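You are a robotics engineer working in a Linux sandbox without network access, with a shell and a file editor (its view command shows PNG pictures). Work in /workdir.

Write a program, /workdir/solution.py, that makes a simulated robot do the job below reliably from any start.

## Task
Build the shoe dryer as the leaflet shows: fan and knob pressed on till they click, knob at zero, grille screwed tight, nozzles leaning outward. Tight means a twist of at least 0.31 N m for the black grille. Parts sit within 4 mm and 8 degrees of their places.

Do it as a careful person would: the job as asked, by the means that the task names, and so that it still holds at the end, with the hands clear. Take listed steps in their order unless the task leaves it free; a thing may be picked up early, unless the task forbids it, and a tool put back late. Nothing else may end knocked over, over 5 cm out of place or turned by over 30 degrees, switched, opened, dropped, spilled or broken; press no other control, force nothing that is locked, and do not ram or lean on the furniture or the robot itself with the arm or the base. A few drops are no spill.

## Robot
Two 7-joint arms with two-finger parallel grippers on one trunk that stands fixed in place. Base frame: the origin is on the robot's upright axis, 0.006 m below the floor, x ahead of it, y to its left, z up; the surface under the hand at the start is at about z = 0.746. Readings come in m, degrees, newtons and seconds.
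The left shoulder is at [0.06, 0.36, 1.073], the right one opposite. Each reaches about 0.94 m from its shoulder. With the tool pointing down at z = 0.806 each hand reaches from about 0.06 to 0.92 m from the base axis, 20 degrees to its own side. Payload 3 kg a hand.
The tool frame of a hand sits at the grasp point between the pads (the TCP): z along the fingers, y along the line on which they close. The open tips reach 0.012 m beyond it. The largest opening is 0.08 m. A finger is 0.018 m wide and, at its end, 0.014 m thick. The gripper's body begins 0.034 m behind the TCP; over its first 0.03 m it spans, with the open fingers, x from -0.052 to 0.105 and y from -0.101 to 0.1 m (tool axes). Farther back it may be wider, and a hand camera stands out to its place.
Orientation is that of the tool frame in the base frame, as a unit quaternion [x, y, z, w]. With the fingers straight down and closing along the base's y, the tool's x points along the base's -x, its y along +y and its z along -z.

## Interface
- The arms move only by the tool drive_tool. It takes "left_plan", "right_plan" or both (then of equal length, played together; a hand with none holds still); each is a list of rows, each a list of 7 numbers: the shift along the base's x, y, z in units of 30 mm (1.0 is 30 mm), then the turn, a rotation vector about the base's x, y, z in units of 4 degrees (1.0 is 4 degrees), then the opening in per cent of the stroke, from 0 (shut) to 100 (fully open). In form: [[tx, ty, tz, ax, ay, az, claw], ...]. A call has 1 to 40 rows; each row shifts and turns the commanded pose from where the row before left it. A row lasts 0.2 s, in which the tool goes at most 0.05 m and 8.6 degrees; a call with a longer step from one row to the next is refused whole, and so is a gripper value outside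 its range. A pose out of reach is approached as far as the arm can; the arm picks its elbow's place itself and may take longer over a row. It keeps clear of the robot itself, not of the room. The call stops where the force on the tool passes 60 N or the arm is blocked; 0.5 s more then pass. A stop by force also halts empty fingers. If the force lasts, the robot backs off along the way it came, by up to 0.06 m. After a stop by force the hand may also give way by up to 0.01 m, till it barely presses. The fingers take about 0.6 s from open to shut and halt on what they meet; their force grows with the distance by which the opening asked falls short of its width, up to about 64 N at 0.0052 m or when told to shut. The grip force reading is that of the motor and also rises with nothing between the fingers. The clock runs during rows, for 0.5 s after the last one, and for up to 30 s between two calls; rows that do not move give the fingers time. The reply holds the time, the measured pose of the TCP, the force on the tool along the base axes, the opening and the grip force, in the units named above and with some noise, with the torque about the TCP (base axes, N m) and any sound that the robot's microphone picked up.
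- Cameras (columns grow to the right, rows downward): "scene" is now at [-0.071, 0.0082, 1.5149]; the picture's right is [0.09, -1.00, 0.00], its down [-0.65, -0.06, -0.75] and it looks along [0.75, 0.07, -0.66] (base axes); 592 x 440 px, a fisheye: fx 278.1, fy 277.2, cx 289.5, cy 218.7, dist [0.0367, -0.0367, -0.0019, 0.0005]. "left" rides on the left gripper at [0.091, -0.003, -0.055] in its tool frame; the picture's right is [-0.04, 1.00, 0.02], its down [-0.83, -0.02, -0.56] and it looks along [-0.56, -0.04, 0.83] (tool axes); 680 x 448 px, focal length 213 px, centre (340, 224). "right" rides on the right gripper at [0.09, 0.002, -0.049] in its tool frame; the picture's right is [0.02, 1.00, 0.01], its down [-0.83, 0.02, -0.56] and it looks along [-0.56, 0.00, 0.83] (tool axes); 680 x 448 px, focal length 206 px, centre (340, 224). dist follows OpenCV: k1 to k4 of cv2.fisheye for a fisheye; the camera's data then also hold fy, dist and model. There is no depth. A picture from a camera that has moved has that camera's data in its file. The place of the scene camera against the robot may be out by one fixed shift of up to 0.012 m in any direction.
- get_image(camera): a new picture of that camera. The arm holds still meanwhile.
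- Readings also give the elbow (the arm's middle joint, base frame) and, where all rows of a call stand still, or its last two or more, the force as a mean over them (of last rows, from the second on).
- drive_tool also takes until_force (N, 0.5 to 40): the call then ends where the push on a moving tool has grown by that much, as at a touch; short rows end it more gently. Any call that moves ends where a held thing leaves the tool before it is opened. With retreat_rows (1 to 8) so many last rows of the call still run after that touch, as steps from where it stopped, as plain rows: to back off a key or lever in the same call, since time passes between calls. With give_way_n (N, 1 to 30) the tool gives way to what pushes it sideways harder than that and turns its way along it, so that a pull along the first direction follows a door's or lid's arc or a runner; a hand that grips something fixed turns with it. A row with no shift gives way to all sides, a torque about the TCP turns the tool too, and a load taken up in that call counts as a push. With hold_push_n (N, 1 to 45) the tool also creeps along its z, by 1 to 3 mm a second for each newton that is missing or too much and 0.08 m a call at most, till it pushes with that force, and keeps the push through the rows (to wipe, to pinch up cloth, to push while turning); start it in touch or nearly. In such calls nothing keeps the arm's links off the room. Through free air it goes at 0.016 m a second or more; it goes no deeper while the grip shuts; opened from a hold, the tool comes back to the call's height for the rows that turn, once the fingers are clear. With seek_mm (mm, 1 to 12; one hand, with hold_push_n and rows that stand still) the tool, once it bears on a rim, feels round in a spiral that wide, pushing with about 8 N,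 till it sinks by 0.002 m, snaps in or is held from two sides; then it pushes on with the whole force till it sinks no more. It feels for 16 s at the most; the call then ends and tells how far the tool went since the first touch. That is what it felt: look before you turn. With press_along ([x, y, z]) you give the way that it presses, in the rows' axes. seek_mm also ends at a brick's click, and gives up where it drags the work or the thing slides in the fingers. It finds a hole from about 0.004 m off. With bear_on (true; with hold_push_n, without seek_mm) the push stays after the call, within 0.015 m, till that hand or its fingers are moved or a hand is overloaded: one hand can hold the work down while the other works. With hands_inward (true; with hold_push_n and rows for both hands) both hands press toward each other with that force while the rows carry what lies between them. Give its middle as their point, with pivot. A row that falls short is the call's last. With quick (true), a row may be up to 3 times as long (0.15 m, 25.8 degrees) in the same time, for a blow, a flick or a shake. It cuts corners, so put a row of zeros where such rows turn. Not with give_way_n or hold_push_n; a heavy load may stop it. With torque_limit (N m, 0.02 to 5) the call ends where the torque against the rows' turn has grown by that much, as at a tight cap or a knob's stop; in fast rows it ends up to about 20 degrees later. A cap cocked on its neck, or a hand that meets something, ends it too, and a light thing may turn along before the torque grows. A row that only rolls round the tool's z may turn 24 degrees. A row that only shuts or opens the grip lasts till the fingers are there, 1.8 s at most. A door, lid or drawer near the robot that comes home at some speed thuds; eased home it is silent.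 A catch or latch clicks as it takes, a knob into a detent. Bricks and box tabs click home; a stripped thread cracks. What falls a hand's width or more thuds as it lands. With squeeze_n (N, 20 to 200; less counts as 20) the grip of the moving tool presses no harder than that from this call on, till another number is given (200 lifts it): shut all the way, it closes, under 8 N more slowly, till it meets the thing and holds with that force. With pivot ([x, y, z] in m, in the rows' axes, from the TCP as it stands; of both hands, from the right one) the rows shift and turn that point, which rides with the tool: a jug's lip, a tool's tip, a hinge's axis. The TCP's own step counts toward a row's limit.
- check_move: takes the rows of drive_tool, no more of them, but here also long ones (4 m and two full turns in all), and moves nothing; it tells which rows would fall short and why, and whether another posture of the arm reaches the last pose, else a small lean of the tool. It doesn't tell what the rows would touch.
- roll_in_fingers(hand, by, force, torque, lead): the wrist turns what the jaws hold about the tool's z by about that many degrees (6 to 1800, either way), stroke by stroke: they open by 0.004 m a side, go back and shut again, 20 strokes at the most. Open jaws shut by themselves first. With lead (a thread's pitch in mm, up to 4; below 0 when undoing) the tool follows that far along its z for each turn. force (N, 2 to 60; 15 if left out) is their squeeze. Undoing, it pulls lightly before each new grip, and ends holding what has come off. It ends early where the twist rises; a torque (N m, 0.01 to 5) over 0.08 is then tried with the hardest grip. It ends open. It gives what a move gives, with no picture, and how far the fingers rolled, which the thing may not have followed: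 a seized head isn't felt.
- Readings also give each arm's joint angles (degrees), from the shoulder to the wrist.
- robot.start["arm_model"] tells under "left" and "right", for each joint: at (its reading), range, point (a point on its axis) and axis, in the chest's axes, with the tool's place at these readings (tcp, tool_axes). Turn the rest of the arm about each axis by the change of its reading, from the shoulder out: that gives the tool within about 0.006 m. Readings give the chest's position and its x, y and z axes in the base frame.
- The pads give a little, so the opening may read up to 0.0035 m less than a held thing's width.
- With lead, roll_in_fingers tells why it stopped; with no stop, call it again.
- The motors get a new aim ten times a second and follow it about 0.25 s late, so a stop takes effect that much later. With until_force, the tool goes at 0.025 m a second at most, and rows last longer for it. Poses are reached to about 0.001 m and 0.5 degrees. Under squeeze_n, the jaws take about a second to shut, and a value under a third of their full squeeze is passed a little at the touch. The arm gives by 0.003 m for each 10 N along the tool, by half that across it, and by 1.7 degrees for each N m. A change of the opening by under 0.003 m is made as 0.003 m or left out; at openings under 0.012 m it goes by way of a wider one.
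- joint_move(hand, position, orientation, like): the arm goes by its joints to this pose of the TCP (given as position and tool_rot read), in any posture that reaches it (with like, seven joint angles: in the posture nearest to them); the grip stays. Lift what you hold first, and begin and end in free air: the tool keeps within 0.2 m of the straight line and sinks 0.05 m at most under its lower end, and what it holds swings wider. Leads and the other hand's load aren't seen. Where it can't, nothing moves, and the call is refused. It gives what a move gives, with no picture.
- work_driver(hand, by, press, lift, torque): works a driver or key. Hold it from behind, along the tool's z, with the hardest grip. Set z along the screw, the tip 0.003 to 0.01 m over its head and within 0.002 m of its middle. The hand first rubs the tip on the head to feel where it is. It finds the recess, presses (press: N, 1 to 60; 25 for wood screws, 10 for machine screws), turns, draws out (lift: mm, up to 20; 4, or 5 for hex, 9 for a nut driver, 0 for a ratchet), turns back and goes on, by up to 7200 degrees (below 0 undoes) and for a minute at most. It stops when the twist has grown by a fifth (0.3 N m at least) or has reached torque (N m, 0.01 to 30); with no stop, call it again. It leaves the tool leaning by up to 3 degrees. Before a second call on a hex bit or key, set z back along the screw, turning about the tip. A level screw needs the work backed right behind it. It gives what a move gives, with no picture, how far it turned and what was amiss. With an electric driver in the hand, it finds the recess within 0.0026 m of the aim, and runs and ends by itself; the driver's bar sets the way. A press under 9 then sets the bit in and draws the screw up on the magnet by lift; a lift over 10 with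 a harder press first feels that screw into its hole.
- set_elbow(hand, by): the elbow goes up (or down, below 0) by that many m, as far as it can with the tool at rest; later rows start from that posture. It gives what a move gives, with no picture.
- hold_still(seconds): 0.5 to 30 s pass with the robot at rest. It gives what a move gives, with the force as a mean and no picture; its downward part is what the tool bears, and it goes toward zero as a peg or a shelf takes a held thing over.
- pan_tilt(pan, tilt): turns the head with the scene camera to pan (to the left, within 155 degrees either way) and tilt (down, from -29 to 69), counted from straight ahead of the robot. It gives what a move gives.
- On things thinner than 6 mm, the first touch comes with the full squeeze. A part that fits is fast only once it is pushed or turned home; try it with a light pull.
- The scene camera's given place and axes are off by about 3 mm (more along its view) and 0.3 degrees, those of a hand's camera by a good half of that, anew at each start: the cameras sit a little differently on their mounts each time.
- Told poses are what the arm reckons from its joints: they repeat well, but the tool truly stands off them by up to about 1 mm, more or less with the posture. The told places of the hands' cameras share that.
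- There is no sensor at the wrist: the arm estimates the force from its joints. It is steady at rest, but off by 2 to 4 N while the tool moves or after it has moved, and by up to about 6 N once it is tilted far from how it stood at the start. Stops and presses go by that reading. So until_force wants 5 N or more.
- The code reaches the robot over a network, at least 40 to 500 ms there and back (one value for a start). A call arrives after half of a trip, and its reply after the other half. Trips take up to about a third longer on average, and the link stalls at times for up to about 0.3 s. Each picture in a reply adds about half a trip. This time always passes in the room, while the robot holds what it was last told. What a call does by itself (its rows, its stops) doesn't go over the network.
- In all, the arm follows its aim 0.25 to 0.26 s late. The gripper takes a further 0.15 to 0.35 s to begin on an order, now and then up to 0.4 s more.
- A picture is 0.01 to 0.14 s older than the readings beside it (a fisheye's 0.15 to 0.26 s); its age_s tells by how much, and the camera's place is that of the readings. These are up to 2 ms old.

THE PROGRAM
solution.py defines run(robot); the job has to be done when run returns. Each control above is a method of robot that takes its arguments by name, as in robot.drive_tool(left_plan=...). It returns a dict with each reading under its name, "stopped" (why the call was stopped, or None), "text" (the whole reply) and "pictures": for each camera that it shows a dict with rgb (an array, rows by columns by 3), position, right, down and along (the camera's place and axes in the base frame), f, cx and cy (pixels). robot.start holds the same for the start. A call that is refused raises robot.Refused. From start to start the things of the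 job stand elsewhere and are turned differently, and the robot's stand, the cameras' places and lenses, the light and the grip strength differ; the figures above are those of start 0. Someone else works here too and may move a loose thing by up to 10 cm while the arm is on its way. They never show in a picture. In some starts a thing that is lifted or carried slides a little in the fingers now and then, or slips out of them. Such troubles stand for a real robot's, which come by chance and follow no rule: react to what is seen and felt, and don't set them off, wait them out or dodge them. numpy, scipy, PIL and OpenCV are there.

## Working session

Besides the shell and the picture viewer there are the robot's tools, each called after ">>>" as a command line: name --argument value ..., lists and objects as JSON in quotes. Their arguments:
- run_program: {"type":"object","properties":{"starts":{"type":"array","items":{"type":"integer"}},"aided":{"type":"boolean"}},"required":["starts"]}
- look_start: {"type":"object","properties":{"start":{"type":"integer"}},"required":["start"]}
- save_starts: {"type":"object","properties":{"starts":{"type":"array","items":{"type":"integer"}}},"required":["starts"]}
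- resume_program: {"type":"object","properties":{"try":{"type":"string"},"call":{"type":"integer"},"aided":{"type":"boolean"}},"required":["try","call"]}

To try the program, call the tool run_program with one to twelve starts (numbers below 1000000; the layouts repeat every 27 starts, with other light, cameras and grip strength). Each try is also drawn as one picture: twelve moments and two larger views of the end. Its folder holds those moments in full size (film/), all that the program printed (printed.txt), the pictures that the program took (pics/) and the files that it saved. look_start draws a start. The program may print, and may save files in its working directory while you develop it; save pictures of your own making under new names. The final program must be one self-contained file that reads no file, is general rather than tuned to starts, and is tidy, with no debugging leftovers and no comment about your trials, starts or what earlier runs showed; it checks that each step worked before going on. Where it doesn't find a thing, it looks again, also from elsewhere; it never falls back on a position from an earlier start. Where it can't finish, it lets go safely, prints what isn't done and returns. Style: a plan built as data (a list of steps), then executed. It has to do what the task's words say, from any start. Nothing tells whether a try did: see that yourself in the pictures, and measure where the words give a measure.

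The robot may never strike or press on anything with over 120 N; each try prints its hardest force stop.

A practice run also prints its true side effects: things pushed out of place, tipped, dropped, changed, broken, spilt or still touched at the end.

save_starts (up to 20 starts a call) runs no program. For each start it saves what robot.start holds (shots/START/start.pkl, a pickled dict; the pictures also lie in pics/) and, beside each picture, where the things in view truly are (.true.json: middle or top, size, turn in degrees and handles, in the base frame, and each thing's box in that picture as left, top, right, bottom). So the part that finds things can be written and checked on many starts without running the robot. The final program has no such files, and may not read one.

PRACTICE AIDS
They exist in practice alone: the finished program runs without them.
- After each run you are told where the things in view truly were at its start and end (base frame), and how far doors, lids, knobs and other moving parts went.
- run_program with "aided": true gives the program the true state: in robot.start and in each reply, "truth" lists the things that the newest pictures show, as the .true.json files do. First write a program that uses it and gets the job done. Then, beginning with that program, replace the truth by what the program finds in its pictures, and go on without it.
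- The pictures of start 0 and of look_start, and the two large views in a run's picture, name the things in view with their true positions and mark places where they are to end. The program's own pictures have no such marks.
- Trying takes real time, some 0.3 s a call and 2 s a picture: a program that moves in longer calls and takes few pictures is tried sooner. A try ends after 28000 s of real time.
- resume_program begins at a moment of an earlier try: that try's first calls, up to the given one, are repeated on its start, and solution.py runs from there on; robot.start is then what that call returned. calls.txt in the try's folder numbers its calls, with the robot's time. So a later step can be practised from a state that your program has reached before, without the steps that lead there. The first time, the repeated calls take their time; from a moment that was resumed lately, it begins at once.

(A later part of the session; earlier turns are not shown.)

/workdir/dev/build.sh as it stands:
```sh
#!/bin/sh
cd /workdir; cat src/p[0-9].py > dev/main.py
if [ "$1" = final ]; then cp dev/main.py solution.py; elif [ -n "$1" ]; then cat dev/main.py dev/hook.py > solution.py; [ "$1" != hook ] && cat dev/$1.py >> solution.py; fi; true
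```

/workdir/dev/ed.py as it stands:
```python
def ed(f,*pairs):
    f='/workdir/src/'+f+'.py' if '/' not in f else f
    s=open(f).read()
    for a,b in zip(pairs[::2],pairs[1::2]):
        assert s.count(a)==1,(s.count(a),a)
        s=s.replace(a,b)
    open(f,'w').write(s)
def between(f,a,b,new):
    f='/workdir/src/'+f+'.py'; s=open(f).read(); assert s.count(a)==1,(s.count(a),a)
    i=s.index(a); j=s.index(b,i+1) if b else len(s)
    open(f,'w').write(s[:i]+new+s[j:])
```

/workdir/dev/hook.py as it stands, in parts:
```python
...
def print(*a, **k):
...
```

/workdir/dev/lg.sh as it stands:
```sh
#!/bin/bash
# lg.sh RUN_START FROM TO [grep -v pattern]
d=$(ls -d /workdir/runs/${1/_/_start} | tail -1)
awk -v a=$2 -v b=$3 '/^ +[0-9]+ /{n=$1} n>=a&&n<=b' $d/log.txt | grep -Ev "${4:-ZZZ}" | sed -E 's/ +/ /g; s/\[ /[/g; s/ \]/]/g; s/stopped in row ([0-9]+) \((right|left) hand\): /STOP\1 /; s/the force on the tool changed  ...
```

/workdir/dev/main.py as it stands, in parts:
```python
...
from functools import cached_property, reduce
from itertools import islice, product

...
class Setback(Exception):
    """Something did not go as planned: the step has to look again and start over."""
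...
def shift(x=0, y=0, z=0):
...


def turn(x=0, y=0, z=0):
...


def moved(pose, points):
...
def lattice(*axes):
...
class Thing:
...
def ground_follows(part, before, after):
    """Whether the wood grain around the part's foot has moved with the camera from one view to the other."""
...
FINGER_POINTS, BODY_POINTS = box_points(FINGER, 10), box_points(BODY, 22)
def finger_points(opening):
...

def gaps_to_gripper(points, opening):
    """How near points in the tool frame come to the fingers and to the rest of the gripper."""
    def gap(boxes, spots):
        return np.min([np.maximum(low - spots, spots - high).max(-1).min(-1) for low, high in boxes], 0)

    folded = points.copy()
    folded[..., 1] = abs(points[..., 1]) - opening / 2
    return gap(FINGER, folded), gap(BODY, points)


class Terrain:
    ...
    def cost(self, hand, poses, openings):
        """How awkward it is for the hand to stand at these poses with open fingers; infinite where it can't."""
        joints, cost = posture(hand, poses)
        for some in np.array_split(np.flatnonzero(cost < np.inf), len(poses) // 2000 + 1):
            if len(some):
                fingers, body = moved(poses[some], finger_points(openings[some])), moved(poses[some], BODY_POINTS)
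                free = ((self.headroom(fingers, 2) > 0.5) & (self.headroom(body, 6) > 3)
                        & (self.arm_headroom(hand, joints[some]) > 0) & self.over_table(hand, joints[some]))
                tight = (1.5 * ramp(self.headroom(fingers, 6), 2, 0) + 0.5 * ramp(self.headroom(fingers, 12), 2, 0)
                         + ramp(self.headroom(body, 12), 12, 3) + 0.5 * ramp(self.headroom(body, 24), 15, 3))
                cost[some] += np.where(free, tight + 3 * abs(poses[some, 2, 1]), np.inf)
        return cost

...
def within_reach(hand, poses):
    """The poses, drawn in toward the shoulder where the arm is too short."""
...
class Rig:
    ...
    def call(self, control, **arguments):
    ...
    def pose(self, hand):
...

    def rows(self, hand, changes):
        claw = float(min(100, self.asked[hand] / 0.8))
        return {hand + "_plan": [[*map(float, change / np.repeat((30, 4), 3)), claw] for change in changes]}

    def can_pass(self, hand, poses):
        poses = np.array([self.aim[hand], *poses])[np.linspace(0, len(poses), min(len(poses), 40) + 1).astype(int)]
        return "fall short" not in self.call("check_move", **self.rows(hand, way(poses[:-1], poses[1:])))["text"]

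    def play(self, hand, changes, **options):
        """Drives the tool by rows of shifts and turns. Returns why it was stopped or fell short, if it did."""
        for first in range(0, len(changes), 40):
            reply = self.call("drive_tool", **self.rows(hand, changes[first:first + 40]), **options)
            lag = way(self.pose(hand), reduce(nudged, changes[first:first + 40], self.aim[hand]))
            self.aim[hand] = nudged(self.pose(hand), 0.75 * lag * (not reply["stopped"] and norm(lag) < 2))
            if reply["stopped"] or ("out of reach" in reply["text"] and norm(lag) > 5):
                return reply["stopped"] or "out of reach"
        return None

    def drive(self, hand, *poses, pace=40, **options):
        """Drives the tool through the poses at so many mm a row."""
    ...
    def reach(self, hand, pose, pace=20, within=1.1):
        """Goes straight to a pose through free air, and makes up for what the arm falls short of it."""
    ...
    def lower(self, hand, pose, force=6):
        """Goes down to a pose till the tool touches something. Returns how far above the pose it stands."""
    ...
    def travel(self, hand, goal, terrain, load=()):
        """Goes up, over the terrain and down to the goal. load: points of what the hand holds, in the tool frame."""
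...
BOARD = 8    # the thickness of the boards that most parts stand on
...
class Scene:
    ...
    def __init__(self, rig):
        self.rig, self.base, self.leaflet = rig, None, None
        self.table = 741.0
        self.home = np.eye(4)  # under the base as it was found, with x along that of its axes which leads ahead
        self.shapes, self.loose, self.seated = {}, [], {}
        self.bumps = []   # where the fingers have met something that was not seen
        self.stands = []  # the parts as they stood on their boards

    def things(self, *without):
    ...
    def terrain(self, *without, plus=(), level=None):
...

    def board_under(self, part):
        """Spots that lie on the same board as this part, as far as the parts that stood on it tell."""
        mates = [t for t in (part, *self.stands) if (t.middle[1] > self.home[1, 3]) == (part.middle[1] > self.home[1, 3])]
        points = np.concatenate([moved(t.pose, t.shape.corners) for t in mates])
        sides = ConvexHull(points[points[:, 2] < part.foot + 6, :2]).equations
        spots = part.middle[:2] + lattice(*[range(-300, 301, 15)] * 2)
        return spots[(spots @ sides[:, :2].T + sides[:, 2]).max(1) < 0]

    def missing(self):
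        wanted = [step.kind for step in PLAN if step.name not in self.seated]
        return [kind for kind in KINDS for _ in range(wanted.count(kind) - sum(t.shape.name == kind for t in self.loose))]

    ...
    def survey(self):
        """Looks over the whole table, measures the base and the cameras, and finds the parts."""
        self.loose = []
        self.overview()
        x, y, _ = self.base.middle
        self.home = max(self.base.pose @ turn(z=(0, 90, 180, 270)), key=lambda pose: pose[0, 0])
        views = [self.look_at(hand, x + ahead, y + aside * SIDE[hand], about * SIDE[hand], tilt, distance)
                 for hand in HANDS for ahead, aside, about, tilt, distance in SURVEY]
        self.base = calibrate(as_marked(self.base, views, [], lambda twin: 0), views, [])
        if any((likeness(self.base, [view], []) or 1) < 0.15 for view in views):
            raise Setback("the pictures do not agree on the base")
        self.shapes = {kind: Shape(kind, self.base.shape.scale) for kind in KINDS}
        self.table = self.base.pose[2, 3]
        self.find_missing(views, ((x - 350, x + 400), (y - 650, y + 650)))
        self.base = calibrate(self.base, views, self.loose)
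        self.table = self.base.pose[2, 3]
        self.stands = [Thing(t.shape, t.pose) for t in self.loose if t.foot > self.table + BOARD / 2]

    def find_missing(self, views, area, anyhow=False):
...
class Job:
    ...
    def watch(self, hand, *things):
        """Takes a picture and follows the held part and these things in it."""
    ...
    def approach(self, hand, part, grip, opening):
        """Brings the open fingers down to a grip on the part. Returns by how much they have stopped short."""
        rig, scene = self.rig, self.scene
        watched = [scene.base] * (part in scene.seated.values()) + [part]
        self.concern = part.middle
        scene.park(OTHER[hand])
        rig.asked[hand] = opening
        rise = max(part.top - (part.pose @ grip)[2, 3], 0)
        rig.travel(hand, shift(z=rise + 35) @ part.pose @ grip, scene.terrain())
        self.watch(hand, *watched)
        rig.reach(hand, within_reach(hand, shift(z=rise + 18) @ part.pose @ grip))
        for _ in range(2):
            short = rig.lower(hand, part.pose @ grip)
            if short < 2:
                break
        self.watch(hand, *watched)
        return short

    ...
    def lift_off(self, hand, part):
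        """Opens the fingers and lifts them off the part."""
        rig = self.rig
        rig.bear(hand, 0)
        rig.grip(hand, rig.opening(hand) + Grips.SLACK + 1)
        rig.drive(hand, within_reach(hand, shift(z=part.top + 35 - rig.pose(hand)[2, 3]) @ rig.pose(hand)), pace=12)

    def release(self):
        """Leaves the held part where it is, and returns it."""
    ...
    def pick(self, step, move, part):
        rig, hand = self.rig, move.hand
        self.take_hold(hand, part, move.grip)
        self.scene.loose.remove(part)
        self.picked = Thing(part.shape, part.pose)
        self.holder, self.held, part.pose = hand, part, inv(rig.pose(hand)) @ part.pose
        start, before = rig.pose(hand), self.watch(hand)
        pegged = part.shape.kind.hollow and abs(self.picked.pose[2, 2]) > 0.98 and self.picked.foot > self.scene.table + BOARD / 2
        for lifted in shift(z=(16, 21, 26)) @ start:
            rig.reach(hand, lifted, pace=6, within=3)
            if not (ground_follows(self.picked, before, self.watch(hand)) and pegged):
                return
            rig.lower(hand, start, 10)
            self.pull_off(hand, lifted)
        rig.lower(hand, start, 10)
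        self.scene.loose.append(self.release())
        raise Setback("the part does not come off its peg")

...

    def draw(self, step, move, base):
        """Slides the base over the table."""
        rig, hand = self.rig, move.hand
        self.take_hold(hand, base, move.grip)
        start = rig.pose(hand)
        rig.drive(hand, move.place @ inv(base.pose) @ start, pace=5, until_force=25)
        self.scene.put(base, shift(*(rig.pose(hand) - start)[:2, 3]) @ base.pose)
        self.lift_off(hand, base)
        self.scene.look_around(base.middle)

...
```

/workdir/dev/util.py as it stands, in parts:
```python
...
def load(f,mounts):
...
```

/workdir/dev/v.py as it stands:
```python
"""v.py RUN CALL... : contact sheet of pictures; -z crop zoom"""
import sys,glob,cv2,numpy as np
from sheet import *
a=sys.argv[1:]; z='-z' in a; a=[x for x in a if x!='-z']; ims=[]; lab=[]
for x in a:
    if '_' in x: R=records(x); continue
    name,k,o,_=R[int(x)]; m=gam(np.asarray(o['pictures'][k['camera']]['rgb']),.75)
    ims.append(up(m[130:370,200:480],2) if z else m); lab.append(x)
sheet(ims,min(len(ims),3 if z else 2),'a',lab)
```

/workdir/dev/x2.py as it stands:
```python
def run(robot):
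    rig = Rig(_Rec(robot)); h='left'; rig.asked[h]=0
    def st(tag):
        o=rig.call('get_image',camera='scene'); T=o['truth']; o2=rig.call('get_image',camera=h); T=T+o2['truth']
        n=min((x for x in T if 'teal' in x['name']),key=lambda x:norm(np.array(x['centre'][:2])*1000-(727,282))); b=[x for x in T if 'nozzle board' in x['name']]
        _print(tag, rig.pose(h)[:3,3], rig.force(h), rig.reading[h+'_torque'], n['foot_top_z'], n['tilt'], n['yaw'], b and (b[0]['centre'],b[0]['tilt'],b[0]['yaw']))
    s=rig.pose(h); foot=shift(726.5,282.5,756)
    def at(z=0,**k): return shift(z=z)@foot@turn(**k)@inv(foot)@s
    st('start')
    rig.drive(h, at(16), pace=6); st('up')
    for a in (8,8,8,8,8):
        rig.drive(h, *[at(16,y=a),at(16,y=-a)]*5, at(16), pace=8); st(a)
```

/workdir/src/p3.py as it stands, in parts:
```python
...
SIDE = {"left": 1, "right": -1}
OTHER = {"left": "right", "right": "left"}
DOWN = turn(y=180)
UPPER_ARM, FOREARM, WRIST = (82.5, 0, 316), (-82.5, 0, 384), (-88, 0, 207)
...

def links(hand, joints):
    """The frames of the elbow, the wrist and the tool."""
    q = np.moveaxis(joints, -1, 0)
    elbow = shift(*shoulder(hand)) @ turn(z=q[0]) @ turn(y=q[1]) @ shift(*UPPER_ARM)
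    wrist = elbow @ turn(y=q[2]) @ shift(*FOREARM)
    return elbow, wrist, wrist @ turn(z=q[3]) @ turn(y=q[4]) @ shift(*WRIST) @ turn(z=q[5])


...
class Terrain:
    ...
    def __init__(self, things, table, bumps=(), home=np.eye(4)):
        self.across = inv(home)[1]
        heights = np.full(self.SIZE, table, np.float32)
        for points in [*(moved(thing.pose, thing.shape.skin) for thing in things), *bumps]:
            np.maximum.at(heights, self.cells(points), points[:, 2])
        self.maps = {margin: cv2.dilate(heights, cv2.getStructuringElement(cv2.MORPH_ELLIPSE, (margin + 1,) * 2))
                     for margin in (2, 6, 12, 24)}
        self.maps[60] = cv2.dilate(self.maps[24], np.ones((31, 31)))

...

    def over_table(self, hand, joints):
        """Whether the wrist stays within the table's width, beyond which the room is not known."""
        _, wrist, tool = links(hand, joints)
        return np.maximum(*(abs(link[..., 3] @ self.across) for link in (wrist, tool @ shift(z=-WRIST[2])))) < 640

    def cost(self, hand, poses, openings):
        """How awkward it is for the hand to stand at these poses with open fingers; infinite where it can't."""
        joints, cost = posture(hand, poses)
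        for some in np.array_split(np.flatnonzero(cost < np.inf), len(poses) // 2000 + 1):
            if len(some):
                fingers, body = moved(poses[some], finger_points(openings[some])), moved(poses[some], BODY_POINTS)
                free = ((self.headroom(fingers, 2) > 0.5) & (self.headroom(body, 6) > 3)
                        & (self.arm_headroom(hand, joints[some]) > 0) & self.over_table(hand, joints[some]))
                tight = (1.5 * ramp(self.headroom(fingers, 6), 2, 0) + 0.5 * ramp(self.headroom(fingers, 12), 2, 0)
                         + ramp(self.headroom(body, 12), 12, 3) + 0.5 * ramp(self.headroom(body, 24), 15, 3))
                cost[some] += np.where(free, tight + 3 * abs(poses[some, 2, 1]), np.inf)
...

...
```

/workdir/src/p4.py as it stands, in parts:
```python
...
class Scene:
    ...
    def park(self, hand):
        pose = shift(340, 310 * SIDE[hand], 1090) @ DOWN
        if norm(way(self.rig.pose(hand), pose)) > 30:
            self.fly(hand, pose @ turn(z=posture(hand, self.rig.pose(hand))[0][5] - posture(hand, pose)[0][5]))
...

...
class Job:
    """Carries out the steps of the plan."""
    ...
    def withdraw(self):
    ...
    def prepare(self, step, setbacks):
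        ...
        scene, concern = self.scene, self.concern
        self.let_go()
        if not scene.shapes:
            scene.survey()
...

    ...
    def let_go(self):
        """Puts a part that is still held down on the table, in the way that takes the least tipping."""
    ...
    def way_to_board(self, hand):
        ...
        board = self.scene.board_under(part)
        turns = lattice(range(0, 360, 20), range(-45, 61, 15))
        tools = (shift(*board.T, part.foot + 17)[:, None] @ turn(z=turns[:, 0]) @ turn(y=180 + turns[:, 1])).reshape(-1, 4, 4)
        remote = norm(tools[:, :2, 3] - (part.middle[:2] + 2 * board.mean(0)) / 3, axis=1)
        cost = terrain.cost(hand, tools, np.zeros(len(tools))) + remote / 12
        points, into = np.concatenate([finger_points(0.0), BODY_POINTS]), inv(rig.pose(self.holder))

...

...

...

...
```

```bash
cd /workdir/dev && cat > /tmp/e.py <<'E'
from ed import *
ed('p4','''        turns = lattice(range(0, 360, 20), range(-45, 61, 15))
        tools = (shift(*board.T, part.foot + 17)[:, None] @ turn(z=turns[:, 0]) @ turn(y=180 + turns[:, 1])).reshape(-1, 4, 4)
''','''        about, tilt, roll = lattice(range(0, 360, 20), range(-60, 76, 15), (-20, 0, 20)).T
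        tools = (shift(*board.T, part.foot + 19)[:, None] @ (turn(z=about) @ turn(y=180 + tilt) @ turn(x=roll))).reshape(-1, 4, 4)
''','remote / 12','remote / 6',
'''        pose = shift(340, 310 * SIDE[hand], 1090) @ DOWN
''','''        pose = parked(hand, self.home)
''',
'''        self.let_go()
        if not scene.shapes:''','''        if setbacks:
            self.withdraw()
            self.let_go()
        if not scene.shapes:''')
ed('p3','''def links(hand''','''def parked(hand, home):
    """Where a hand waits while the other one works on a base that stands at home."""
    return shift(340, SIDE[hand] * (310 + max(0, SIDE[hand] * home[1, 3])), 1090) @ DOWN


def links(hand''','''        self.across = inv(home)[1]
''','''        self.home = home
''')
between('p3','    def over_table','    def cost','''    def has_room(self, hand, joints):
        """Whether the wrist keeps off the other hand and within the table's width, beyond which the room is not known."""
        _, wrist, tool = links(hand, joints)
        points = np.stack([link[..., :3, 3] for link in (wrist, tool @ shift(z=-WRIST[2]))], -2)
        apart = norm(points - parked(OTHER[hand], self.home)[:3, 3] - (0, 0, 70), axis=-1)
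        return ((abs(moved(inv(self.home), points)[..., 1]) < 640) & (apart > 200)).all(-1)

''')
E
python3 - < /tmp/e.py; sed -i 's/over_table/has_room/' ../src/p3.py ../src/p4.py t*.py; echo "_H.resume='/workdir/runs/023_start10/snap508.pkl'" > r.py; cat >> r.py <<'E'
_pr = Job.prepare
def _prep(self, step, setbacks):
    if setbacks > 0: raise SystemError('stop')
    _pr(self, step, setbacks)
Job.prepare = _prep
E
./build.sh r
```

```text
(no output)
```

>>> resume_program --try "023_start10" --call 508 --aided true

```text
start 10: the program crashed; ended at 749 s after 34 calls; force stops 0; side effects: none; picture: runs/029_start10/film.png
truly, at the start (base frame, m): shoe dryer base middle [0.702, 0.073, 0.784], turned -89.0 degrees; short black duct middle [0.739, -0.191, 0.791], turned 92.0 degrees; teal nozzle middle [0.809, 0.446, 0.802], turned -3.0 degrees; short black duct middle [0.772, -0.256, 0.791], turned -69.0 degrees; teal nozzle middle [0.694, 0.418, 0.802], turned -155.0 degrees; long white duct middle [0.83, -0.211, 0.819], turned 77.0 degrees; teal nozzle middle [0.804, 0.28, 0.802], turned -91.0 degrees; long white duct middle [0.744, -0.121, 0.811], turned -133.0 degrees; teal nozzle middle [0.727, 0.282, 0.802], turned -91.0 degrees; yellow charcoal cartridge middle [0.756, -0.325, 0.777], turned -20.0 degrees; yellow charcoal cartridge middle [0.609, -0.31, 0.777], turned -88.0 degrees; blue filter middle [0.533, 0.426, 0.761], turned -146.0 degrees; white fan wheel middle [0.633, -0.208, 0.766], turned -88.0 degrees; black grille middle [0.596, 0.295, 0.77], turned 152.0 degrees; orange timer knob middle [0.606, 0.387, 0.762], turned -24.0 degrees; nozzle board middle [0.681, 0.339, 0.756], turned -91.0 degrees
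truly, at the end (base frame, m): shoe dryer base middle [0.697, 0.078, 0.784], turned -92.0 degrees; short black duct middle [0.63, 0.161, 0.839], turned 88.0 degrees; teal nozzle middle [0.764, -0.016, 0.96], turned -92.0 degrees; short black duct middle [0.624, 0.002, 0.839], turned -92.0 degrees; teal nozzle middle [0.77, 0.167, 0.96], turned 89.0 degrees; long white duct middle [0.764, -0.004, 0.867], turned 88.0 degrees; teal nozzle middle [0.804, 0.28, 0.802], turned -91.0 degrees; long white duct middle [0.77, 0.155, 0.867], turned -91.0 degrees; teal nozzle middle [0.726, 0.282, 0.803], turned -91.0 degrees; yellow charcoal cartridge middle [0.694, -0.001, 0.794], turned 137.0 degrees; yellow charcoal cartridge middle [0.701, 0.157, 0.794], turned -176.0 degrees; blue filter middle [0.698, 0.078, 0.809], turned 164.0 degrees; black grille middle [0.697, 0.078, 0.818], turned -180.0 degrees; orange timer knob middle [0.621, 0.081, 0.81], turned -90.0 degrees; nozzle board middle [0.681, 0.338, 0.756], turned -91.0 degrees; shoe dryer leaflet middle [0.982, 0.306, 0.879], turned -88.0 degrees
[542] first low nozzle: the part does not come off its peg
Traceback (most recent call last):
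  File "solution.py", line 1811, in run
    _run(_Rec(robot))
    ~~~~^^^^^^^^^^^^^
  File "solution.py", line 1717, in run
    job.run()
    ~~~~~~~^^
  File "solution.py", line 1260, in run
    self.prepare(step, setbacks[step])
    ~~~~~~~~~~~~^^^^^^^^^^^^^^^^^^^^^^
  File "solution.py", line 1821, in _prep
    if setbacks > 0: raise SystemError('stop')
                     ^^^^^^^^^^^^^^^^^^^^^^^^^
SystemError: stop
```

```bash
cd /workdir/dev && python3 - <<'E'
s=open('x2.py').read()
s=s[:s.index("    for a in (8")]+'''    for a in range(3):
        rig.call('hold_still',seconds=20); st('wait')
    rig.lower(h, s, 6); st('down')
    rig.drive(h, at(16), pace=6)
    for a in (6,6,6):
        rig.drive(h, *[at(16,y=a),at(16,y=-a)]*2, at(16), pace=0.7); st(a)
    rig.lower(h, s, 6); st('down')
'''
open('x2.py','w').write(s)
E
./build.sh x2; grep -ho '"name": "nozzle board"[^}]*' ../shots/{10,1,2,26}/pics/*scene*.true.json | cut -c1-150; python3 - <<'E'
import json,glob
out=[]
for s in range(27):
    T={}
    for f in glob.glob(f'/workdir/shots/{s}/pics/*.true.json'):
        t=json.load(open(f)); t=t if isinstance(t,list) else t.get('things',t)
        for x in t: T[x['name']]=x
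    out.append((round(T['shoe dryer base']['size'][0]/.24,3),s,T.get('nozzle board',{}).get('size')))
print(sorted(out)[:8])
E
```

```text
"name": "nozzle board", "centre": [0.681, 0.339, 0.756], "size": [0.258, 0.309, 0.02], "yaw": -91.0, "tilt": 0, "foot_top_z": [0.747, 0.766], "box": [
"name": "nozzle board", "centre": [0.705, 0.301, 0.741], "size": [0.257, 0.277, 0.021], "yaw": -84.0, "tilt": 0, "foot_top_z": [0.73, 0.752], "box": [
[(0.925, 1, None), (0.925, 10, [0.258, 0.309, 0.02]), (0.929, 2, None), (0.929, 11, None), (0.929, 12, [0.241, 0.302, 0.02]), (0.933, 8, [0.239, 0.31, 0.019]), (0.933, 17, None), (0.933, 19, None)]
```

>>> resume_program --try "023_start10" --call 527 --aided true

```text
start 10: the program ran to its end; ended at 851 s after 36 calls; force stops 0; side effects: dryer nozzle3 is still touched; picture: runs/030_start10/film.png
truly, at the start (base frame, m): shoe dryer base middle [0.702, 0.073, 0.784], turned -89.0 degrees; short black duct middle [0.739, -0.191, 0.791], turned 92.0 degrees; teal nozzle middle [0.809, 0.446, 0.802], turned -3.0 degrees; short black duct middle [0.772, -0.256, 0.791], turned -69.0 degrees; teal nozzle middle [0.694, 0.418, 0.802], turned -155.0 degrees; long white duct middle [0.83, -0.211, 0.819], turned 77.0 degrees; teal nozzle middle [0.804, 0.28, 0.802], turned -91.0 degrees; long white duct middle [0.744, -0.121, 0.811], turned -133.0 degrees; teal nozzle middle [0.727, 0.282, 0.802], turned -91.0 degrees; yellow charcoal cartridge middle [0.756, -0.325, 0.777], turned -20.0 degrees; yellow charcoal cartridge middle [0.609, -0.31, 0.777], turned -88.0 degrees; blue filter middle [0.533, 0.426, 0.761], turned -146.0 degrees; white fan wheel middle [0.633, -0.208, 0.766], turned -88.0 degrees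; black grille middle [0.596, 0.295, 0.77], turned 152.0 degrees; orange timer knob middle [0.606, 0.387, 0.762], turned -24.0 degrees; nozzle board middle [0.681, 0.339, 0.756], turned -91.0 degrees
truly, at the end (base frame, m): shoe dryer base middle [0.697, 0.078, 0.784], turned -92.0 degrees; short black duct middle [0.63, 0.161, 0.839], turned 88.0 degrees; teal nozzle middle [0.764, -0.016, 0.96], turned -92.0 degrees; short black duct middle [0.624, 0.002, 0.839], turned -92.0 degrees; teal nozzle middle [0.77, 0.167, 0.96], turned 89.0 degrees; long white duct middle [0.764, -0.004, 0.867], turned 88.0 degrees; teal nozzle middle [0.803, 0.277, 0.802], turned -91.0 degrees; long white duct middle [0.77, 0.155, 0.867], turned -91.0 degrees; teal nozzle middle [0.727, 0.281, 0.812], turned -91.0 degrees; yellow charcoal cartridge middle [0.694, -0.001, 0.794], turned 137.0 degrees; yellow charcoal cartridge middle [0.701, 0.157, 0.794], turned -176.0 degrees; blue filter middle [0.698, 0.078, 0.809], turned 164.0 degrees; black grille middle [0.697, 0.078, 0.818], turned -180.0 degrees; orange timer knob middle [0.621, 0.081, 0.81], turned -90.0 degrees; nozzle board middle [0.681, 0.336, 0.756], turned -91.0 degrees; shoe dryer leaflet middle [0.982, 0.306, 0.879], turned -88.0 degrees
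start [726.6 271.9 825.4] [ 1.9  0.9 -0.4] [-0.16, 0.21, 0.02] [0.755, 0.85] 0 -91.0 ([0.681, 0.339, 0.756], 0, -91.0)
up [726.3 272.5 841.2] [ 2.6  1.6 -4.6] [-0.44, 0.01, 0.07] [0.77, 0.866] 1 -91.0 ([0.681, 0.338, 0.77], 2, -91.0)
wait [726.8 271.8 841.4] [ 1.4  0.6 -4.9] [-0.27, 0.06, 0.01] [0.77, 0.867] 2 -91.0 ([0.681, 0.337, 0.767], 3, -91.0)
wait [726.9 271.8 841.1] [ 3.3  1.3 -5.5] [-0.2, 0.2, -0.01] [0.769, 0.867] 3 -91.0 ([0.681, 0.335, 0.765], 3, -91.0)
wait [726.9 271.8 841.2] [ 3.2  1.4 -5.2] [-0.14, 0.18, -0.03] [0.768, 0.867] 3 -91.0 ([0.681, 0.335, 0.764], 3, -91.0)
down [726.6 272.3 832. ] [ 1.1  0.5 -3.7] [-0.18, 0.09, 0.03] [0.761, 0.857] 1 -90.0 ([0.681, 0.338, 0.758], 0, -90.0)
6 [726.5 271.5 842.2] [ 0.1  1.2 -2.4] [-0.16, -0.08, 0.2] [0.77, 0.867] 2 -91.0 ([0.682, 0.336, 0.764], 3, -91.0)
6 [726.4 271.9 840.7] [ 0.7  1.4 -3.3] [-0.12, 0.01, 0.14] [0.769, 0.866] 2 -91.0 ([0.681, 0.336, 0.762], 2, -91.0)
6 [726.6 272.  840.5] [ 0.   1.3 -0.1] [-0.18, -0.15, 0.19] [0.769, 0.866] 2 -91.0 ([0.681, 0.336, 0.756], 0, -91.0)
down [726.4 271.6 835.4] [ 1.9 -1.   0.1] [0.06, 0.21, 0.03] [0.763, 0.861] 2 -91.0 ([0.681, 0.336, 0.756], 0, -91.0)
```

```bash
cd /workdir/dev && cat > /tmp/e.py <<'E'
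from ed import *
between('p4','''        for lifted in shift(z=(16, 21, 26))''','''    def draw''','''        for lifted in shift(z=[16] + [20] * 8) @ start:
            rig.reach(hand, lifted, pace=6, within=3)
            if not (ground_follows(self.picked, before, self.watch(hand)) and pegged):
                return
            self.rock(hand, shift(z=14) @ start)
            before = self.watch(hand)
        rig.lower(hand, start, 10)
        self.scene.loose.append(self.release())
        raise Setback("the part does not come off its peg")

    def rock(self, hand, tool):
        """Rocks the held part slowly about its foot, so that a board that hangs on it by a tight peg sinks off."""
        foot = shift(*self.picked.pose[:2, 3], self.picked.foot + 14)
        axis = np.cross(tool[:3, 1], (0, 0, 1))
        self.rig.reach(hand, tool, pace=6, within=3)
        self.rig.drive(hand, *(foot @ turn(*lean * axis) @ inv(foot) @ tool for lean in (5, -5, 5, -5, 5, -5, 0)), pace=0.7)

''')
between('p4','    def can_pass','    def play','')
between('p4','    def rows','    def play','')
between('p4','    def board_under','    def missing','')
ed('p4','''        for first in range(0, len(changes), 40):
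            reply = self.call("drive_tool", **self.rows(hand, changes[first:first + 40]), **options)
''','''        claw = float(min(100, self.asked[hand] / 0.8))
        rows = [[*map(float, change / np.repeat((30, 4), 3)), claw] for change in changes]
        for first in range(0, len(rows), 40):
            reply = self.call("drive_tool", **{hand + "_plan": rows[first:first + 40]}, **options)
''','''        self.bumps = []   # where the fingers have met something that was not seen
        self.stands = []  # the parts as they stood on their boards
''','''        self.bumps = []  # where the fingers have met something that was not seen
''','''        self.stands = [Thing(t.shape, t.pose) for t in self.loose if t.foot > self.table + BOARD / 2]
''','')
ed('p1','import islice, product','import product')
E
python3 - < /tmp/e.py; grep -h ROUTE ../runs/023_start2/log.txt | sed -E 's/ +/ /g' | tail -14; W=170 ./lg.sh 023_2 415 422; W=170 ./lg.sh 023_2 607 613; python3 v.py 023_2 422 613 023_4 464 567
```

```text
 ROUTE grille [658.9 233.5 762.4] pick left g22 lean6 insert left g22 lean0
 ROUTE nozzle [840.7 239.7 798.7] pick left g99 lean0 set_down left g99 lean0
 ROUTE knob [798. 281.8 757.6] pick left g161 lean0 insert left g161 lean0
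 ROUTE cartridge [ 597.2 -318.2 774.2] pick right g66 lean10 insert right g66 lean10
 ROUTE long duct [ 775.1 -375.2 815.1] pick right g59 lean0 set_down right g59 lean0
 ROUTE cartridge [ 777.5 -307.8 773.7] pick right g310 lean0 insert right g310 lean0
 ROUTE nozzle [909.2 209.8 799.1] pick left g517 lean48 set_down left g517 lean48
 ROUTE long duct [483.1 226.4 807.6] pick left g100 lean0 insert left g100 lean0
 ROUTE long duct [ 817.9 -206.2 815.9] pick right g59 lean0 insert right g59 lean0
 ROUTE nozzle [453.4 -73.4 790.7] pick right g67 lean0 insert right g67 lean0
 ROUTE nozzle [883.7 366.5 798.4] pick left g65 lean10 insert left g65 lean10
 ROUTE short duct [ 825. -319.6 788. ] pick right g114 lean0 insert right g114 lean0
 ROUTE short duct [ 716.8 -292.2 788.3] pick right g161 lean0 insert right g161 lean0
 ROUTE nozzle [953.4 309.5 798.6] pick left g492 lean70 set_down left g492 lean70
 415 t625 L travel/reach/drive 1 [0. 0. -18.6] -> [902.9 201.3 882.8] F [-2. -0.9 1.3] Tz 0.32 w29.0 E12
 416 img left approach/watch/look
 follow nozzle 0.45 [0.3 -0.9 0.1 0.2 0. 2.6] err [1. -0.5 1.2] yaw 2 tilt 0.2/0 
 417 t626 L approach/reach/drive 1 [1.3 -1.7 -17.] -> [903.8 197.5 873.6] F [-1.4 0.6 13.4] Tz -0.14 w28.4 E11
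 418 t627 L approach/reach/drive 1 [0.4 2.1 -8.2] -> [904.5 196.7 873.1] F [-3.8 -1.9 23.8] Tz -0.04 w28.1 E12
 419 t628 L approach/reach/drive 1 [-0.3 2.9 -7.7] -> [904. 196.9 873.1] F [-6.7 -5.1 32.8] Tz 0.01 w27.8 E11
 420 t630 L approach/lower/drive 11 [0.2 2.7 -53.1] until_force=6 -> [905.2 197.7 871.6] F [-2. 1. 2.3] Tz 0.15 w28.8 E10 STOP3 force
 short 51.6
 421 t631 L approach/lower/drive 11 [-1. 1.9 -51.6] until_force=6 -> [905.2 197.5 872.1] F [-0.7 1.3 2.5] Tz -0.11 w28.8 E10 STOP3 force
 short 52.1
 422 img left approach/watch/look
 follow nozzle 0.31 [1.5 -1. -0. 0. 0. 1.5] err [2.9 1.4 0.2] yaw 4 tilt 0.2/3 
!! first long duct: the fingers met something on the way down
== STEP first long duct 1 call 422 t 630.7 cpu 60
 607 img left approach/watch/look
 follow nozzle 0.45 [-0.2 0.5 0. -0. 0. 0.] err [0.2 0. 0.7] yaw 0 tilt 0.4/0 
 608 t888 L approach/reach/drive 1 [0. 0.5 -17.] -> [954.8 320.9 872.] F [-2.1 -1.9 11.1] Tz 0.48 w28.9 E19
 609 t888 L approach/reach/drive 1 [-1.1 -0.6 -7.3] -> [954.8 321.9 871.6] F [-1. 0.3 21.4] Tz 0.54 w28.6 E18
 610 t889 L approach/reach/drive 1 [-1.1 -1.6 -6.9] -> [955.1 322.6 871.4] F [-0.9 1.8 31.] Tz 0.72 w28.3 E18
 611 t891 L approach/lower/drive 11 [-1.4 -2.3 -53.2] until_force=6 -> [956.7 323.2 871.2] F [-1.1 -2.5 3.6] Tz 0.26 w29.3 E18 STOP3 force
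 short 53.0
 612 t892 L approach/lower/drive 11 [-3. -2.9 -53.] until_force=6 -> [957.7 323. 871.6] F [-1.5 -2.5 2.5] Tz 0.25 w29.3 E17 STOP3 force
 short 53.4
 613 img left approach/watch/look
 follow nozzle 0.51 [1.7 -1.1 -0. 0. 0. -0.3] err [-0. -2.1 0.7] yaw 0 tilt 0.4/3 
!! first low nozzle: the fingers met something on the way down
== STEP first low nozzle 1 call 613 t 891.9 cpu 75Traceback (most recent call last):
  File "/workdir/dev/v.py", line 7, in <module>
    name,k,o,_=R[int(x)]; m=gam(np.asarray(o['pictures'][k['camera']]['rgb']),.75)
                                                         ~^^^^^^^^^^
KeyError: 'camera'
```

View /workdir/view/a.png

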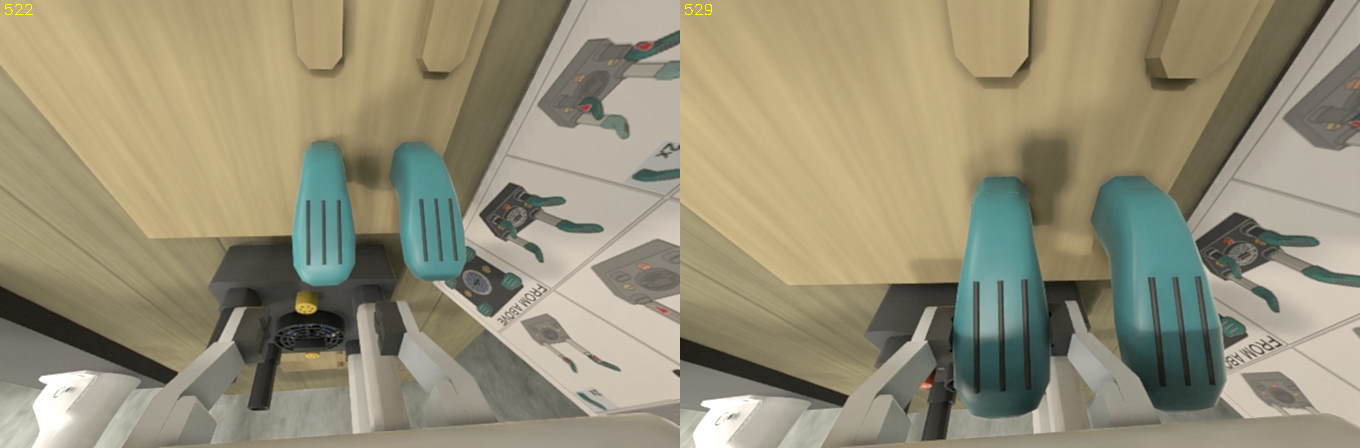

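```bash
cd /workdir/dev; grep -n "def rock\|def pull_off\|def way_to_board\|def has_room\|def parked\|def straighten\|islice\|stands" ../src/p*.py; ./build.sh; python3 -c "import ast;ast.parse(open('main.py').read())"; grep -h ROUTE ../runs/023_start4/log.txt | sed -E 's/ +/ /g' | tail -8; W=170 ./lg.sh 023_4 562 569; python3 v.py 023_2 422 613 023_4 464 $(grep -E "^ +56[0-9] img" ../runs/023_start4/log.txt | tail -1 | awk '{print $1}')
```

```text
../src/p3.py:23:def parked(hand, home):
../src/p3.py:24:    """Where a hand waits while the other one works on a base that stands at home."""
../src/p3.py:114:    def has_room(self, hand, joints):
../src/p4.py:71:        """Goes down to a pose till the tool touches something. Returns how far above the pose it stands."""
../src/p4.py:104:    def straighten(self, hand, pose):
../src/p4.py:606:    def rock(self, hand, tool):
../src/p4.py:692:        """Sees how high a part stands in its seat."""
 ROUTE cartridge [ 643.2 -491. 745.9] pick right g263 lean20 set_down right g263 lean70
 ROUTE cartridge [473.1 10.2 757.4] pick right g202 lean0 insert right g202 lean0
 ROUTE nozzle [920.7 134.5 791.7] pick left g483 lean58 set_down left g483 lean58
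 ROUTE long duct [ 767.1 -287.7 808.7] pick right g57 lean10 insert right g57 lean10
 ROUTE long duct [ 767.9 -391.3 808.7] pick right g59 lean0 insert right g59 lean0
 ROUTE nozzle [ 429.2 -163.9 783.6] pick right g51 lean0 insert right g51 lean0
 ROUTE nozzle [861.7 251.9 791.8] pick left g481 lean55 set_down left g481 lean55
 ROUTE nozzle [920.8 136. 791.6] pick left g485 lean66 set_down left g485 lean66
 562 t777 L approach/lower/drive 10 [0. 0. -46.7] until_force=6 -> [859.7 262.6 817.] F [-2.3 2.2 2.2] Tz 0.32 w29.8 E18 STOP10 force
 short 5.0
 563 t778 L approach/lower/drive 2 [-0.3 -0.1 -5.] until_force=6 -> [859.3 262.3 816.9] F [-1.9 2.3 2.] Tz 0.25 w29.8 E20 STOP2 force
 short 4.9
 564 img left approach/watch/look
 follow nozzle 0.22 [2.2 -4.5 -0. -0.1 -0.1 4.4] err [-9. -62.8 30.9] yaw 5 tilt 0.8/78 
 565 t779 L take_hold/reach/drive 1 [0.3 -4.3 0.4] -> [859.2 258.5 816.9] F [-0.7 1.6 2.3] Tz 0.28 w29.8 E22
 566 t780 L take_hold/reach/drive 1 [0.1 -0.1 0.1] -> [859.4 257.7 816.8] F [-0.1 1.6 1.6] Tz 0.32 w29.8 E22
 567 t781 L take_hold/reach/drive 1 [0.1 0.1 0.1] -> [859.4 257.8 816.8] F [-0.2 1.6 1.4] Tz 0.33 w29.8 E22
 568 t782 L take_hold/close_on/grip 1 [0. 0. 0.] -> [859.4 257.8 816.8] F [-0.1 2.4 1.2] Tz 0.24 w0.0 E22
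 569 t784 L take_hold/close_on/grip 1 [0. 0. 0.] -> [859.4 257.8 816.9] F [0. 2.2 1.2] Tz 0.26 w30.0 E22
!! second high nozzle: the fingers did not close on the part
== STEP second high nozzle 1 call 569 t 783.7 cpu 73
```

View /workdir/view/a.png

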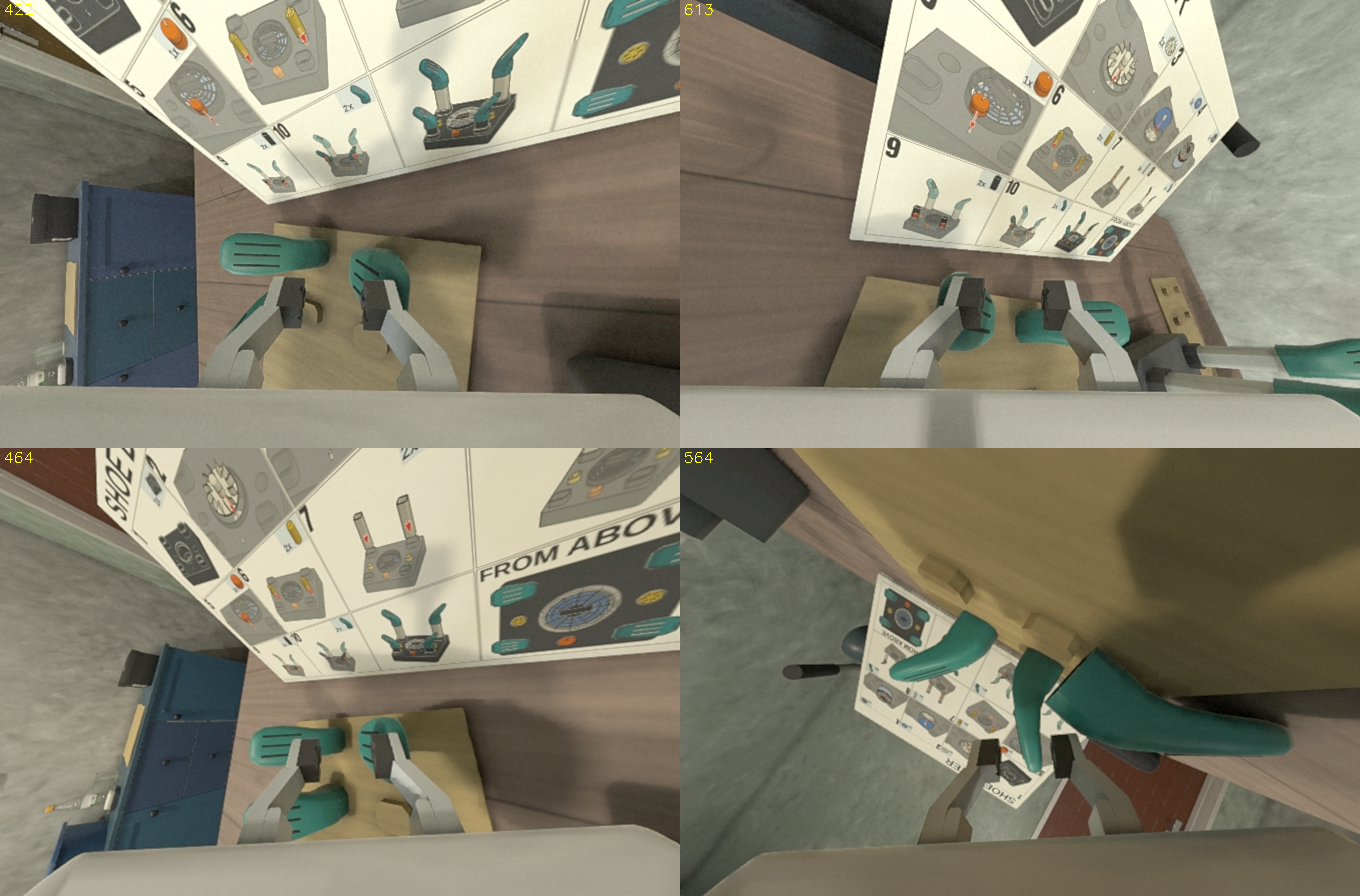

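```bash
cd /workdir/dev && cat > /tmp/e.py <<'E'
from ed import *
ed('p3','''def gaps_to_gripper''','''def raised(tool, height):
    """The tool so much higher, by the way that leaves alone what is between its open pads."""
    up = (0, 0, 1) - tool[..., :3, 1] * tool[..., 2:3, 1]
    return shift(*(height * up / np.maximum(up[..., 2:], 0.5)).T) @ tool


def gaps_to_gripper''',
'''                fingers, body = moved(poses[some], finger_points(openings[some])), moved(poses[some], BODY_POINTS)
''','''                fingers, body = (np.hstack([moved(poses[some], points), moved(raised(poses[some], 25), points[..., ::3, :])])
                                 for points in (finger_points(openings[some]), BODY_POINTS))
''')
ed('p4','''rig.travel(hand, shift(z=rise + 35) @ part.pose @ grip, scene.terrain())''','''rig.travel(hand, raised(part.pose @ grip, rise + 35), scene.terrain())''',
'''within_reach(hand, shift(z=rise + 18) @ part.pose @ grip))''','''within_reach(hand, raised(part.pose @ grip, rise + 18)))''',
'''within_reach(hand, shift(z=part.top + 35 - rig.pose(hand)[2, 3]) @ rig.pose(hand))''','''within_reach(hand, raised(rig.pose(hand), part.top + 35 - rig.pose(hand)[2, 3]))''')
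E
python3 - < /tmp/e.py; ./build.sh; cat t7.py; cat t5.py
```

```text
"""t7.py START: explains the first routing failure"""
from t5 import *
np.set_printoptions(precision=1)
def why(j,P,t,g,hands=HANDS):
    for h in hands:
        T=(np.reshape(P,(-1,1,4,4))@g.poses).reshape(-1,4,4); op=np.tile(g.openings,len(T)//len(g.poses)); a=from_above(h,T); q,c=posture(h,T); r=a&(c<np.inf)
        f=t.headroom(moved(T,finger_points(op)),2)>.5; b=t.headroom(moved(T,BODY_POINTS),6)>3; arm=t.arm_headroom(h,q)>0; w=t.has_room(h,q)
        print('    ',h,'above',a.sum(),'clear',(a&f&b).sum(),'reach',r.sum(),'fing',(r&f).sum(),'body',(r&b).sum(),'both',(r&f&b).sum(),'arm',(r&f&b&arm).sum(),'wall',(r&f&b&arm&w).sum())
ims=[]
for s in map(int,sys.argv[1:]):
    j=scene_of(s); sc=j.scene
    try:
        for st in PLAN:
            for k in range(8):
                part,moves=j.route(st); m=moves[-1]; sc.put(part,m.place)
                if m.action=='insert': sc.seated[st.name]=part; sc.loose.remove(part); break
    except Setback:
        print(s,st.name,sc.base.middle); g=j.grips_of(sc.shapes[st.kind]); print('  seat'); why(j,sc.seat(st,st.turns),sc.terrain(),g)
        for p in sc.loose:
            if p.shape.name==st.kind: print('  ',p.middle,np.degrees(np.arctan2(p.pose[1,0],p.pose[0,0])).round(),j.pick_costs([p]).min()); why(j,p.pose,sc.terrain(p,level=p.foot),g)
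        m=sc.terrain().maps[2]; m=np.clip((m-sc.table)*.8+(m>sc.table+1)*60,0,255).astype(np.uint8)
        ims.append(m[150:520,180:820][::-1,::-1].copy())
if ims: sheet(ims,2,'a')
from util import *
class R: 
    class Refused(Exception): pass
def scene_of(s):
    R.start=L(f'../shots/{s}/start.pkl'); j=Job(R); sc=j.scene; T=truth(s)
    B=[t for t in T if 'base' in t['name']][0]; k=B['size'][0]/.24; sc.shapes={n:Shape(n,k) for n in KINDS}
    for t in T:
        n=[n for n in KINDS if tname(n) in t['name']]
        if not n: continue
        sh=sc.shapes[n[0]]; r=turn(z=t['yaw'])
        if t['tilt']>45: r=r@(turn(z=180)@turn(y=-131) if n[0]=='nozzle' else turn(x=90)@turn(z=90*('duct' in n[0] and t['centre'][2]-B['foot_top_z'][0]>.016)))
        th=Thing(sh,shift(*np.array(t['centre'])*1000)@r@shift(*-sh.middle))
        if n[0]=='base': sc.base=th; th.pose[2,3]=sc.table=B['foot_top_z'][0]*1000; sc.home=max(th.pose@turn(z=(0,90,180,270)),key=lambda p:p[0,0])
        else: sc.loose.append(th)
    return j
def go(s):
    j=scene_of(s); sc=j.scene; o=f'{s} {sc.home[:2,3].round()}:'; t0=time.time()
    for st in PLAN:
        o+=' | '+st.kind[:3]
        try:
            for k in range(8):
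                part,moves=j.route(st)
                if part.shape.name!=st.kind: o+=' <'+part.shape.name[:4]+'>'
                for m in moves: o+=' %s%s%.0f'%(m.action[0],m.hand[0].upper(),angle((m.place@j.grips[part.shape.name].poses[m.grip])[:3,2],DOWN[:3,2]))
                sc.put(part,m.place)
                if m.action=='insert': sc.seated[st.name]=part; sc.loose.remove(part); break
            else: o+=' FAIL loop'
        except Setback as e: o+=' FAIL '+str(e)[-9:]
    import re
    return re.sub(r' \| \w+ p.(\d|1\d|20) i.(\d|1\d|20)\b','',o)+' %.0fs'%(time.time()-t0)
if __name__=='__main__':
    from multiprocessing import Pool
    for r in Pool(2).imap(go,list(map(int,sys.argv[1:]))): print(r,flush=True)
```

```bash
cd /workdir/dev && OMP_NUM_THREADS=1 OPENBLAS_NUM_THREADS=1 timeout 570 python3 t5.py 2 4 6 1 17 23 24 25 3 7 11 15 16 18 20 21 9 13 22 5 2>&1 | cut -c1-260
```

```text
2 [743.  20.]: | fan <base> dR0 pR0 iR0 | kno <nozz> pL0 sL0 pL0 iL0 | car <long> pR0 sR0 pR0 iR0 | lon <base> dR0 <nozz> pL51 sL51 pL0 iL0 | noz pL70 sL70 pR0 iR0 34s
4 [749. -88.]: | fan <base> dR0 pR0 iR0 | kno <nozz> pL0 sL0 pL20 iL20 | car pR20 hL78 iL10 | lon <nozz> pL58 sL58 pR10 iR10 | noz pR30 iR30 | noz pL55 sL55 pL0 iL0 | noz pL55 iL55 33s
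6 [735. 123.]: | kno <nozz> pL0 sL0 pL0 iL0 | lon <base> dR0 <nozz> pL55 sL55 pL20 iL20 | noz pL55 iL55 24s
1 [712.  96.]: | kno <nozz> pL0 sL0 pL0 iL0 | lon pL35 iL35 | noz pL48 iL48 23s
17 [700.  27.]: | car pR60 sR60 pR0 iR0 | lon pR25 iR25 | noz pL25 iL25 | sho pR15 sR75 pR0 iR0 25s
23 [659. 297.]: | kno <nozz> pL0 sL0 pL0 iL0 | car <long> pR15 sR15 pR5 sR5 pR30 hL59 iL0 | lon pR40 sR50 pL5 iL5 | lon pR25 hL77 iL0 55s
24 [665. 306.]: | car pR30 sR30 pL10 iL10 | lon <base> dL0 pL10 iL10 | lon pL5 hR67 iR30 | sho pR25 iR25 | noz pL55 sL55 pR0 iR0 41s
25 [646. 284.]: | kno pL30 sL30 pR10 iR10 | car <shor> pL10 sL10 <shor> pL20 sL20 pL30 sL30 pR10 iR10 | lon pL40 iL40 | lon pR15 hL52 iL0 45s
3 [670. 129.]: | lon <nozz> pL5 sL5 pL25 iL25 10s
7 [720. 126.]: | car pR0 sR0 pL0 iL0 | car <long> pR5 sR5 <shor> pR0 sR0 pR30 sR30 pL30 hR45 iR0 | lon pR30 iR30 34s
11 [634.   4.]: | kno pL30 sL30 pR10 iR10 | car pR50 sR50 pR0 iR0 21s
15 [675.  61.]: | gri pL25 iL25 | kno <nozz> pL0 sL0 pL0 iL0 15s
16 [674. 245.]: | gri pL40 iL40 | kno pL20 sL20 pR10 iR10 | lon pR30 iR30 13s
18 [617. 132.]: | sho pR25 hL34 iL0 19s
20 [705.  91.]: | gri pR40 iR40 | car <long> pR5 sR5 pR40 sR40 pR0 iR0 21s
21 [648.  20.]: | kno pL30 sL30 pR0 iR0 | lon pR15 sR75 pR0 iR0 | noz pL40 iL40 22s
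9 [632. 213.]: | sho pR40 iR50 | noz pL39 hR86 iR0 14s
13 [635.  95.]: | sho pR15 sR15 pL10 iL10 | sho pR20 hL49 iL0 26s
22 [726.  34.]: | fan <base> dL0 pR0 iR0 | kno <nozz> pL5 sL5 pL0 iL0 | lon pR30 iR30 | sho pR35 sR35 pL0 iL0 24s
5 [736.  21.]: | fan <base> dL0 pR0 iR0 | gri pR30 iR30 | kno pL30 sL30 pL0 iL0 | car <long> pR10 sR10 pR40 sR40 pL0 iL0 | lon pR25 iR25 | noz pL25 iL25 | sho pR40 iR40 | sho pR20 hL37 iL15 | noz pL25 iL25 36s
```

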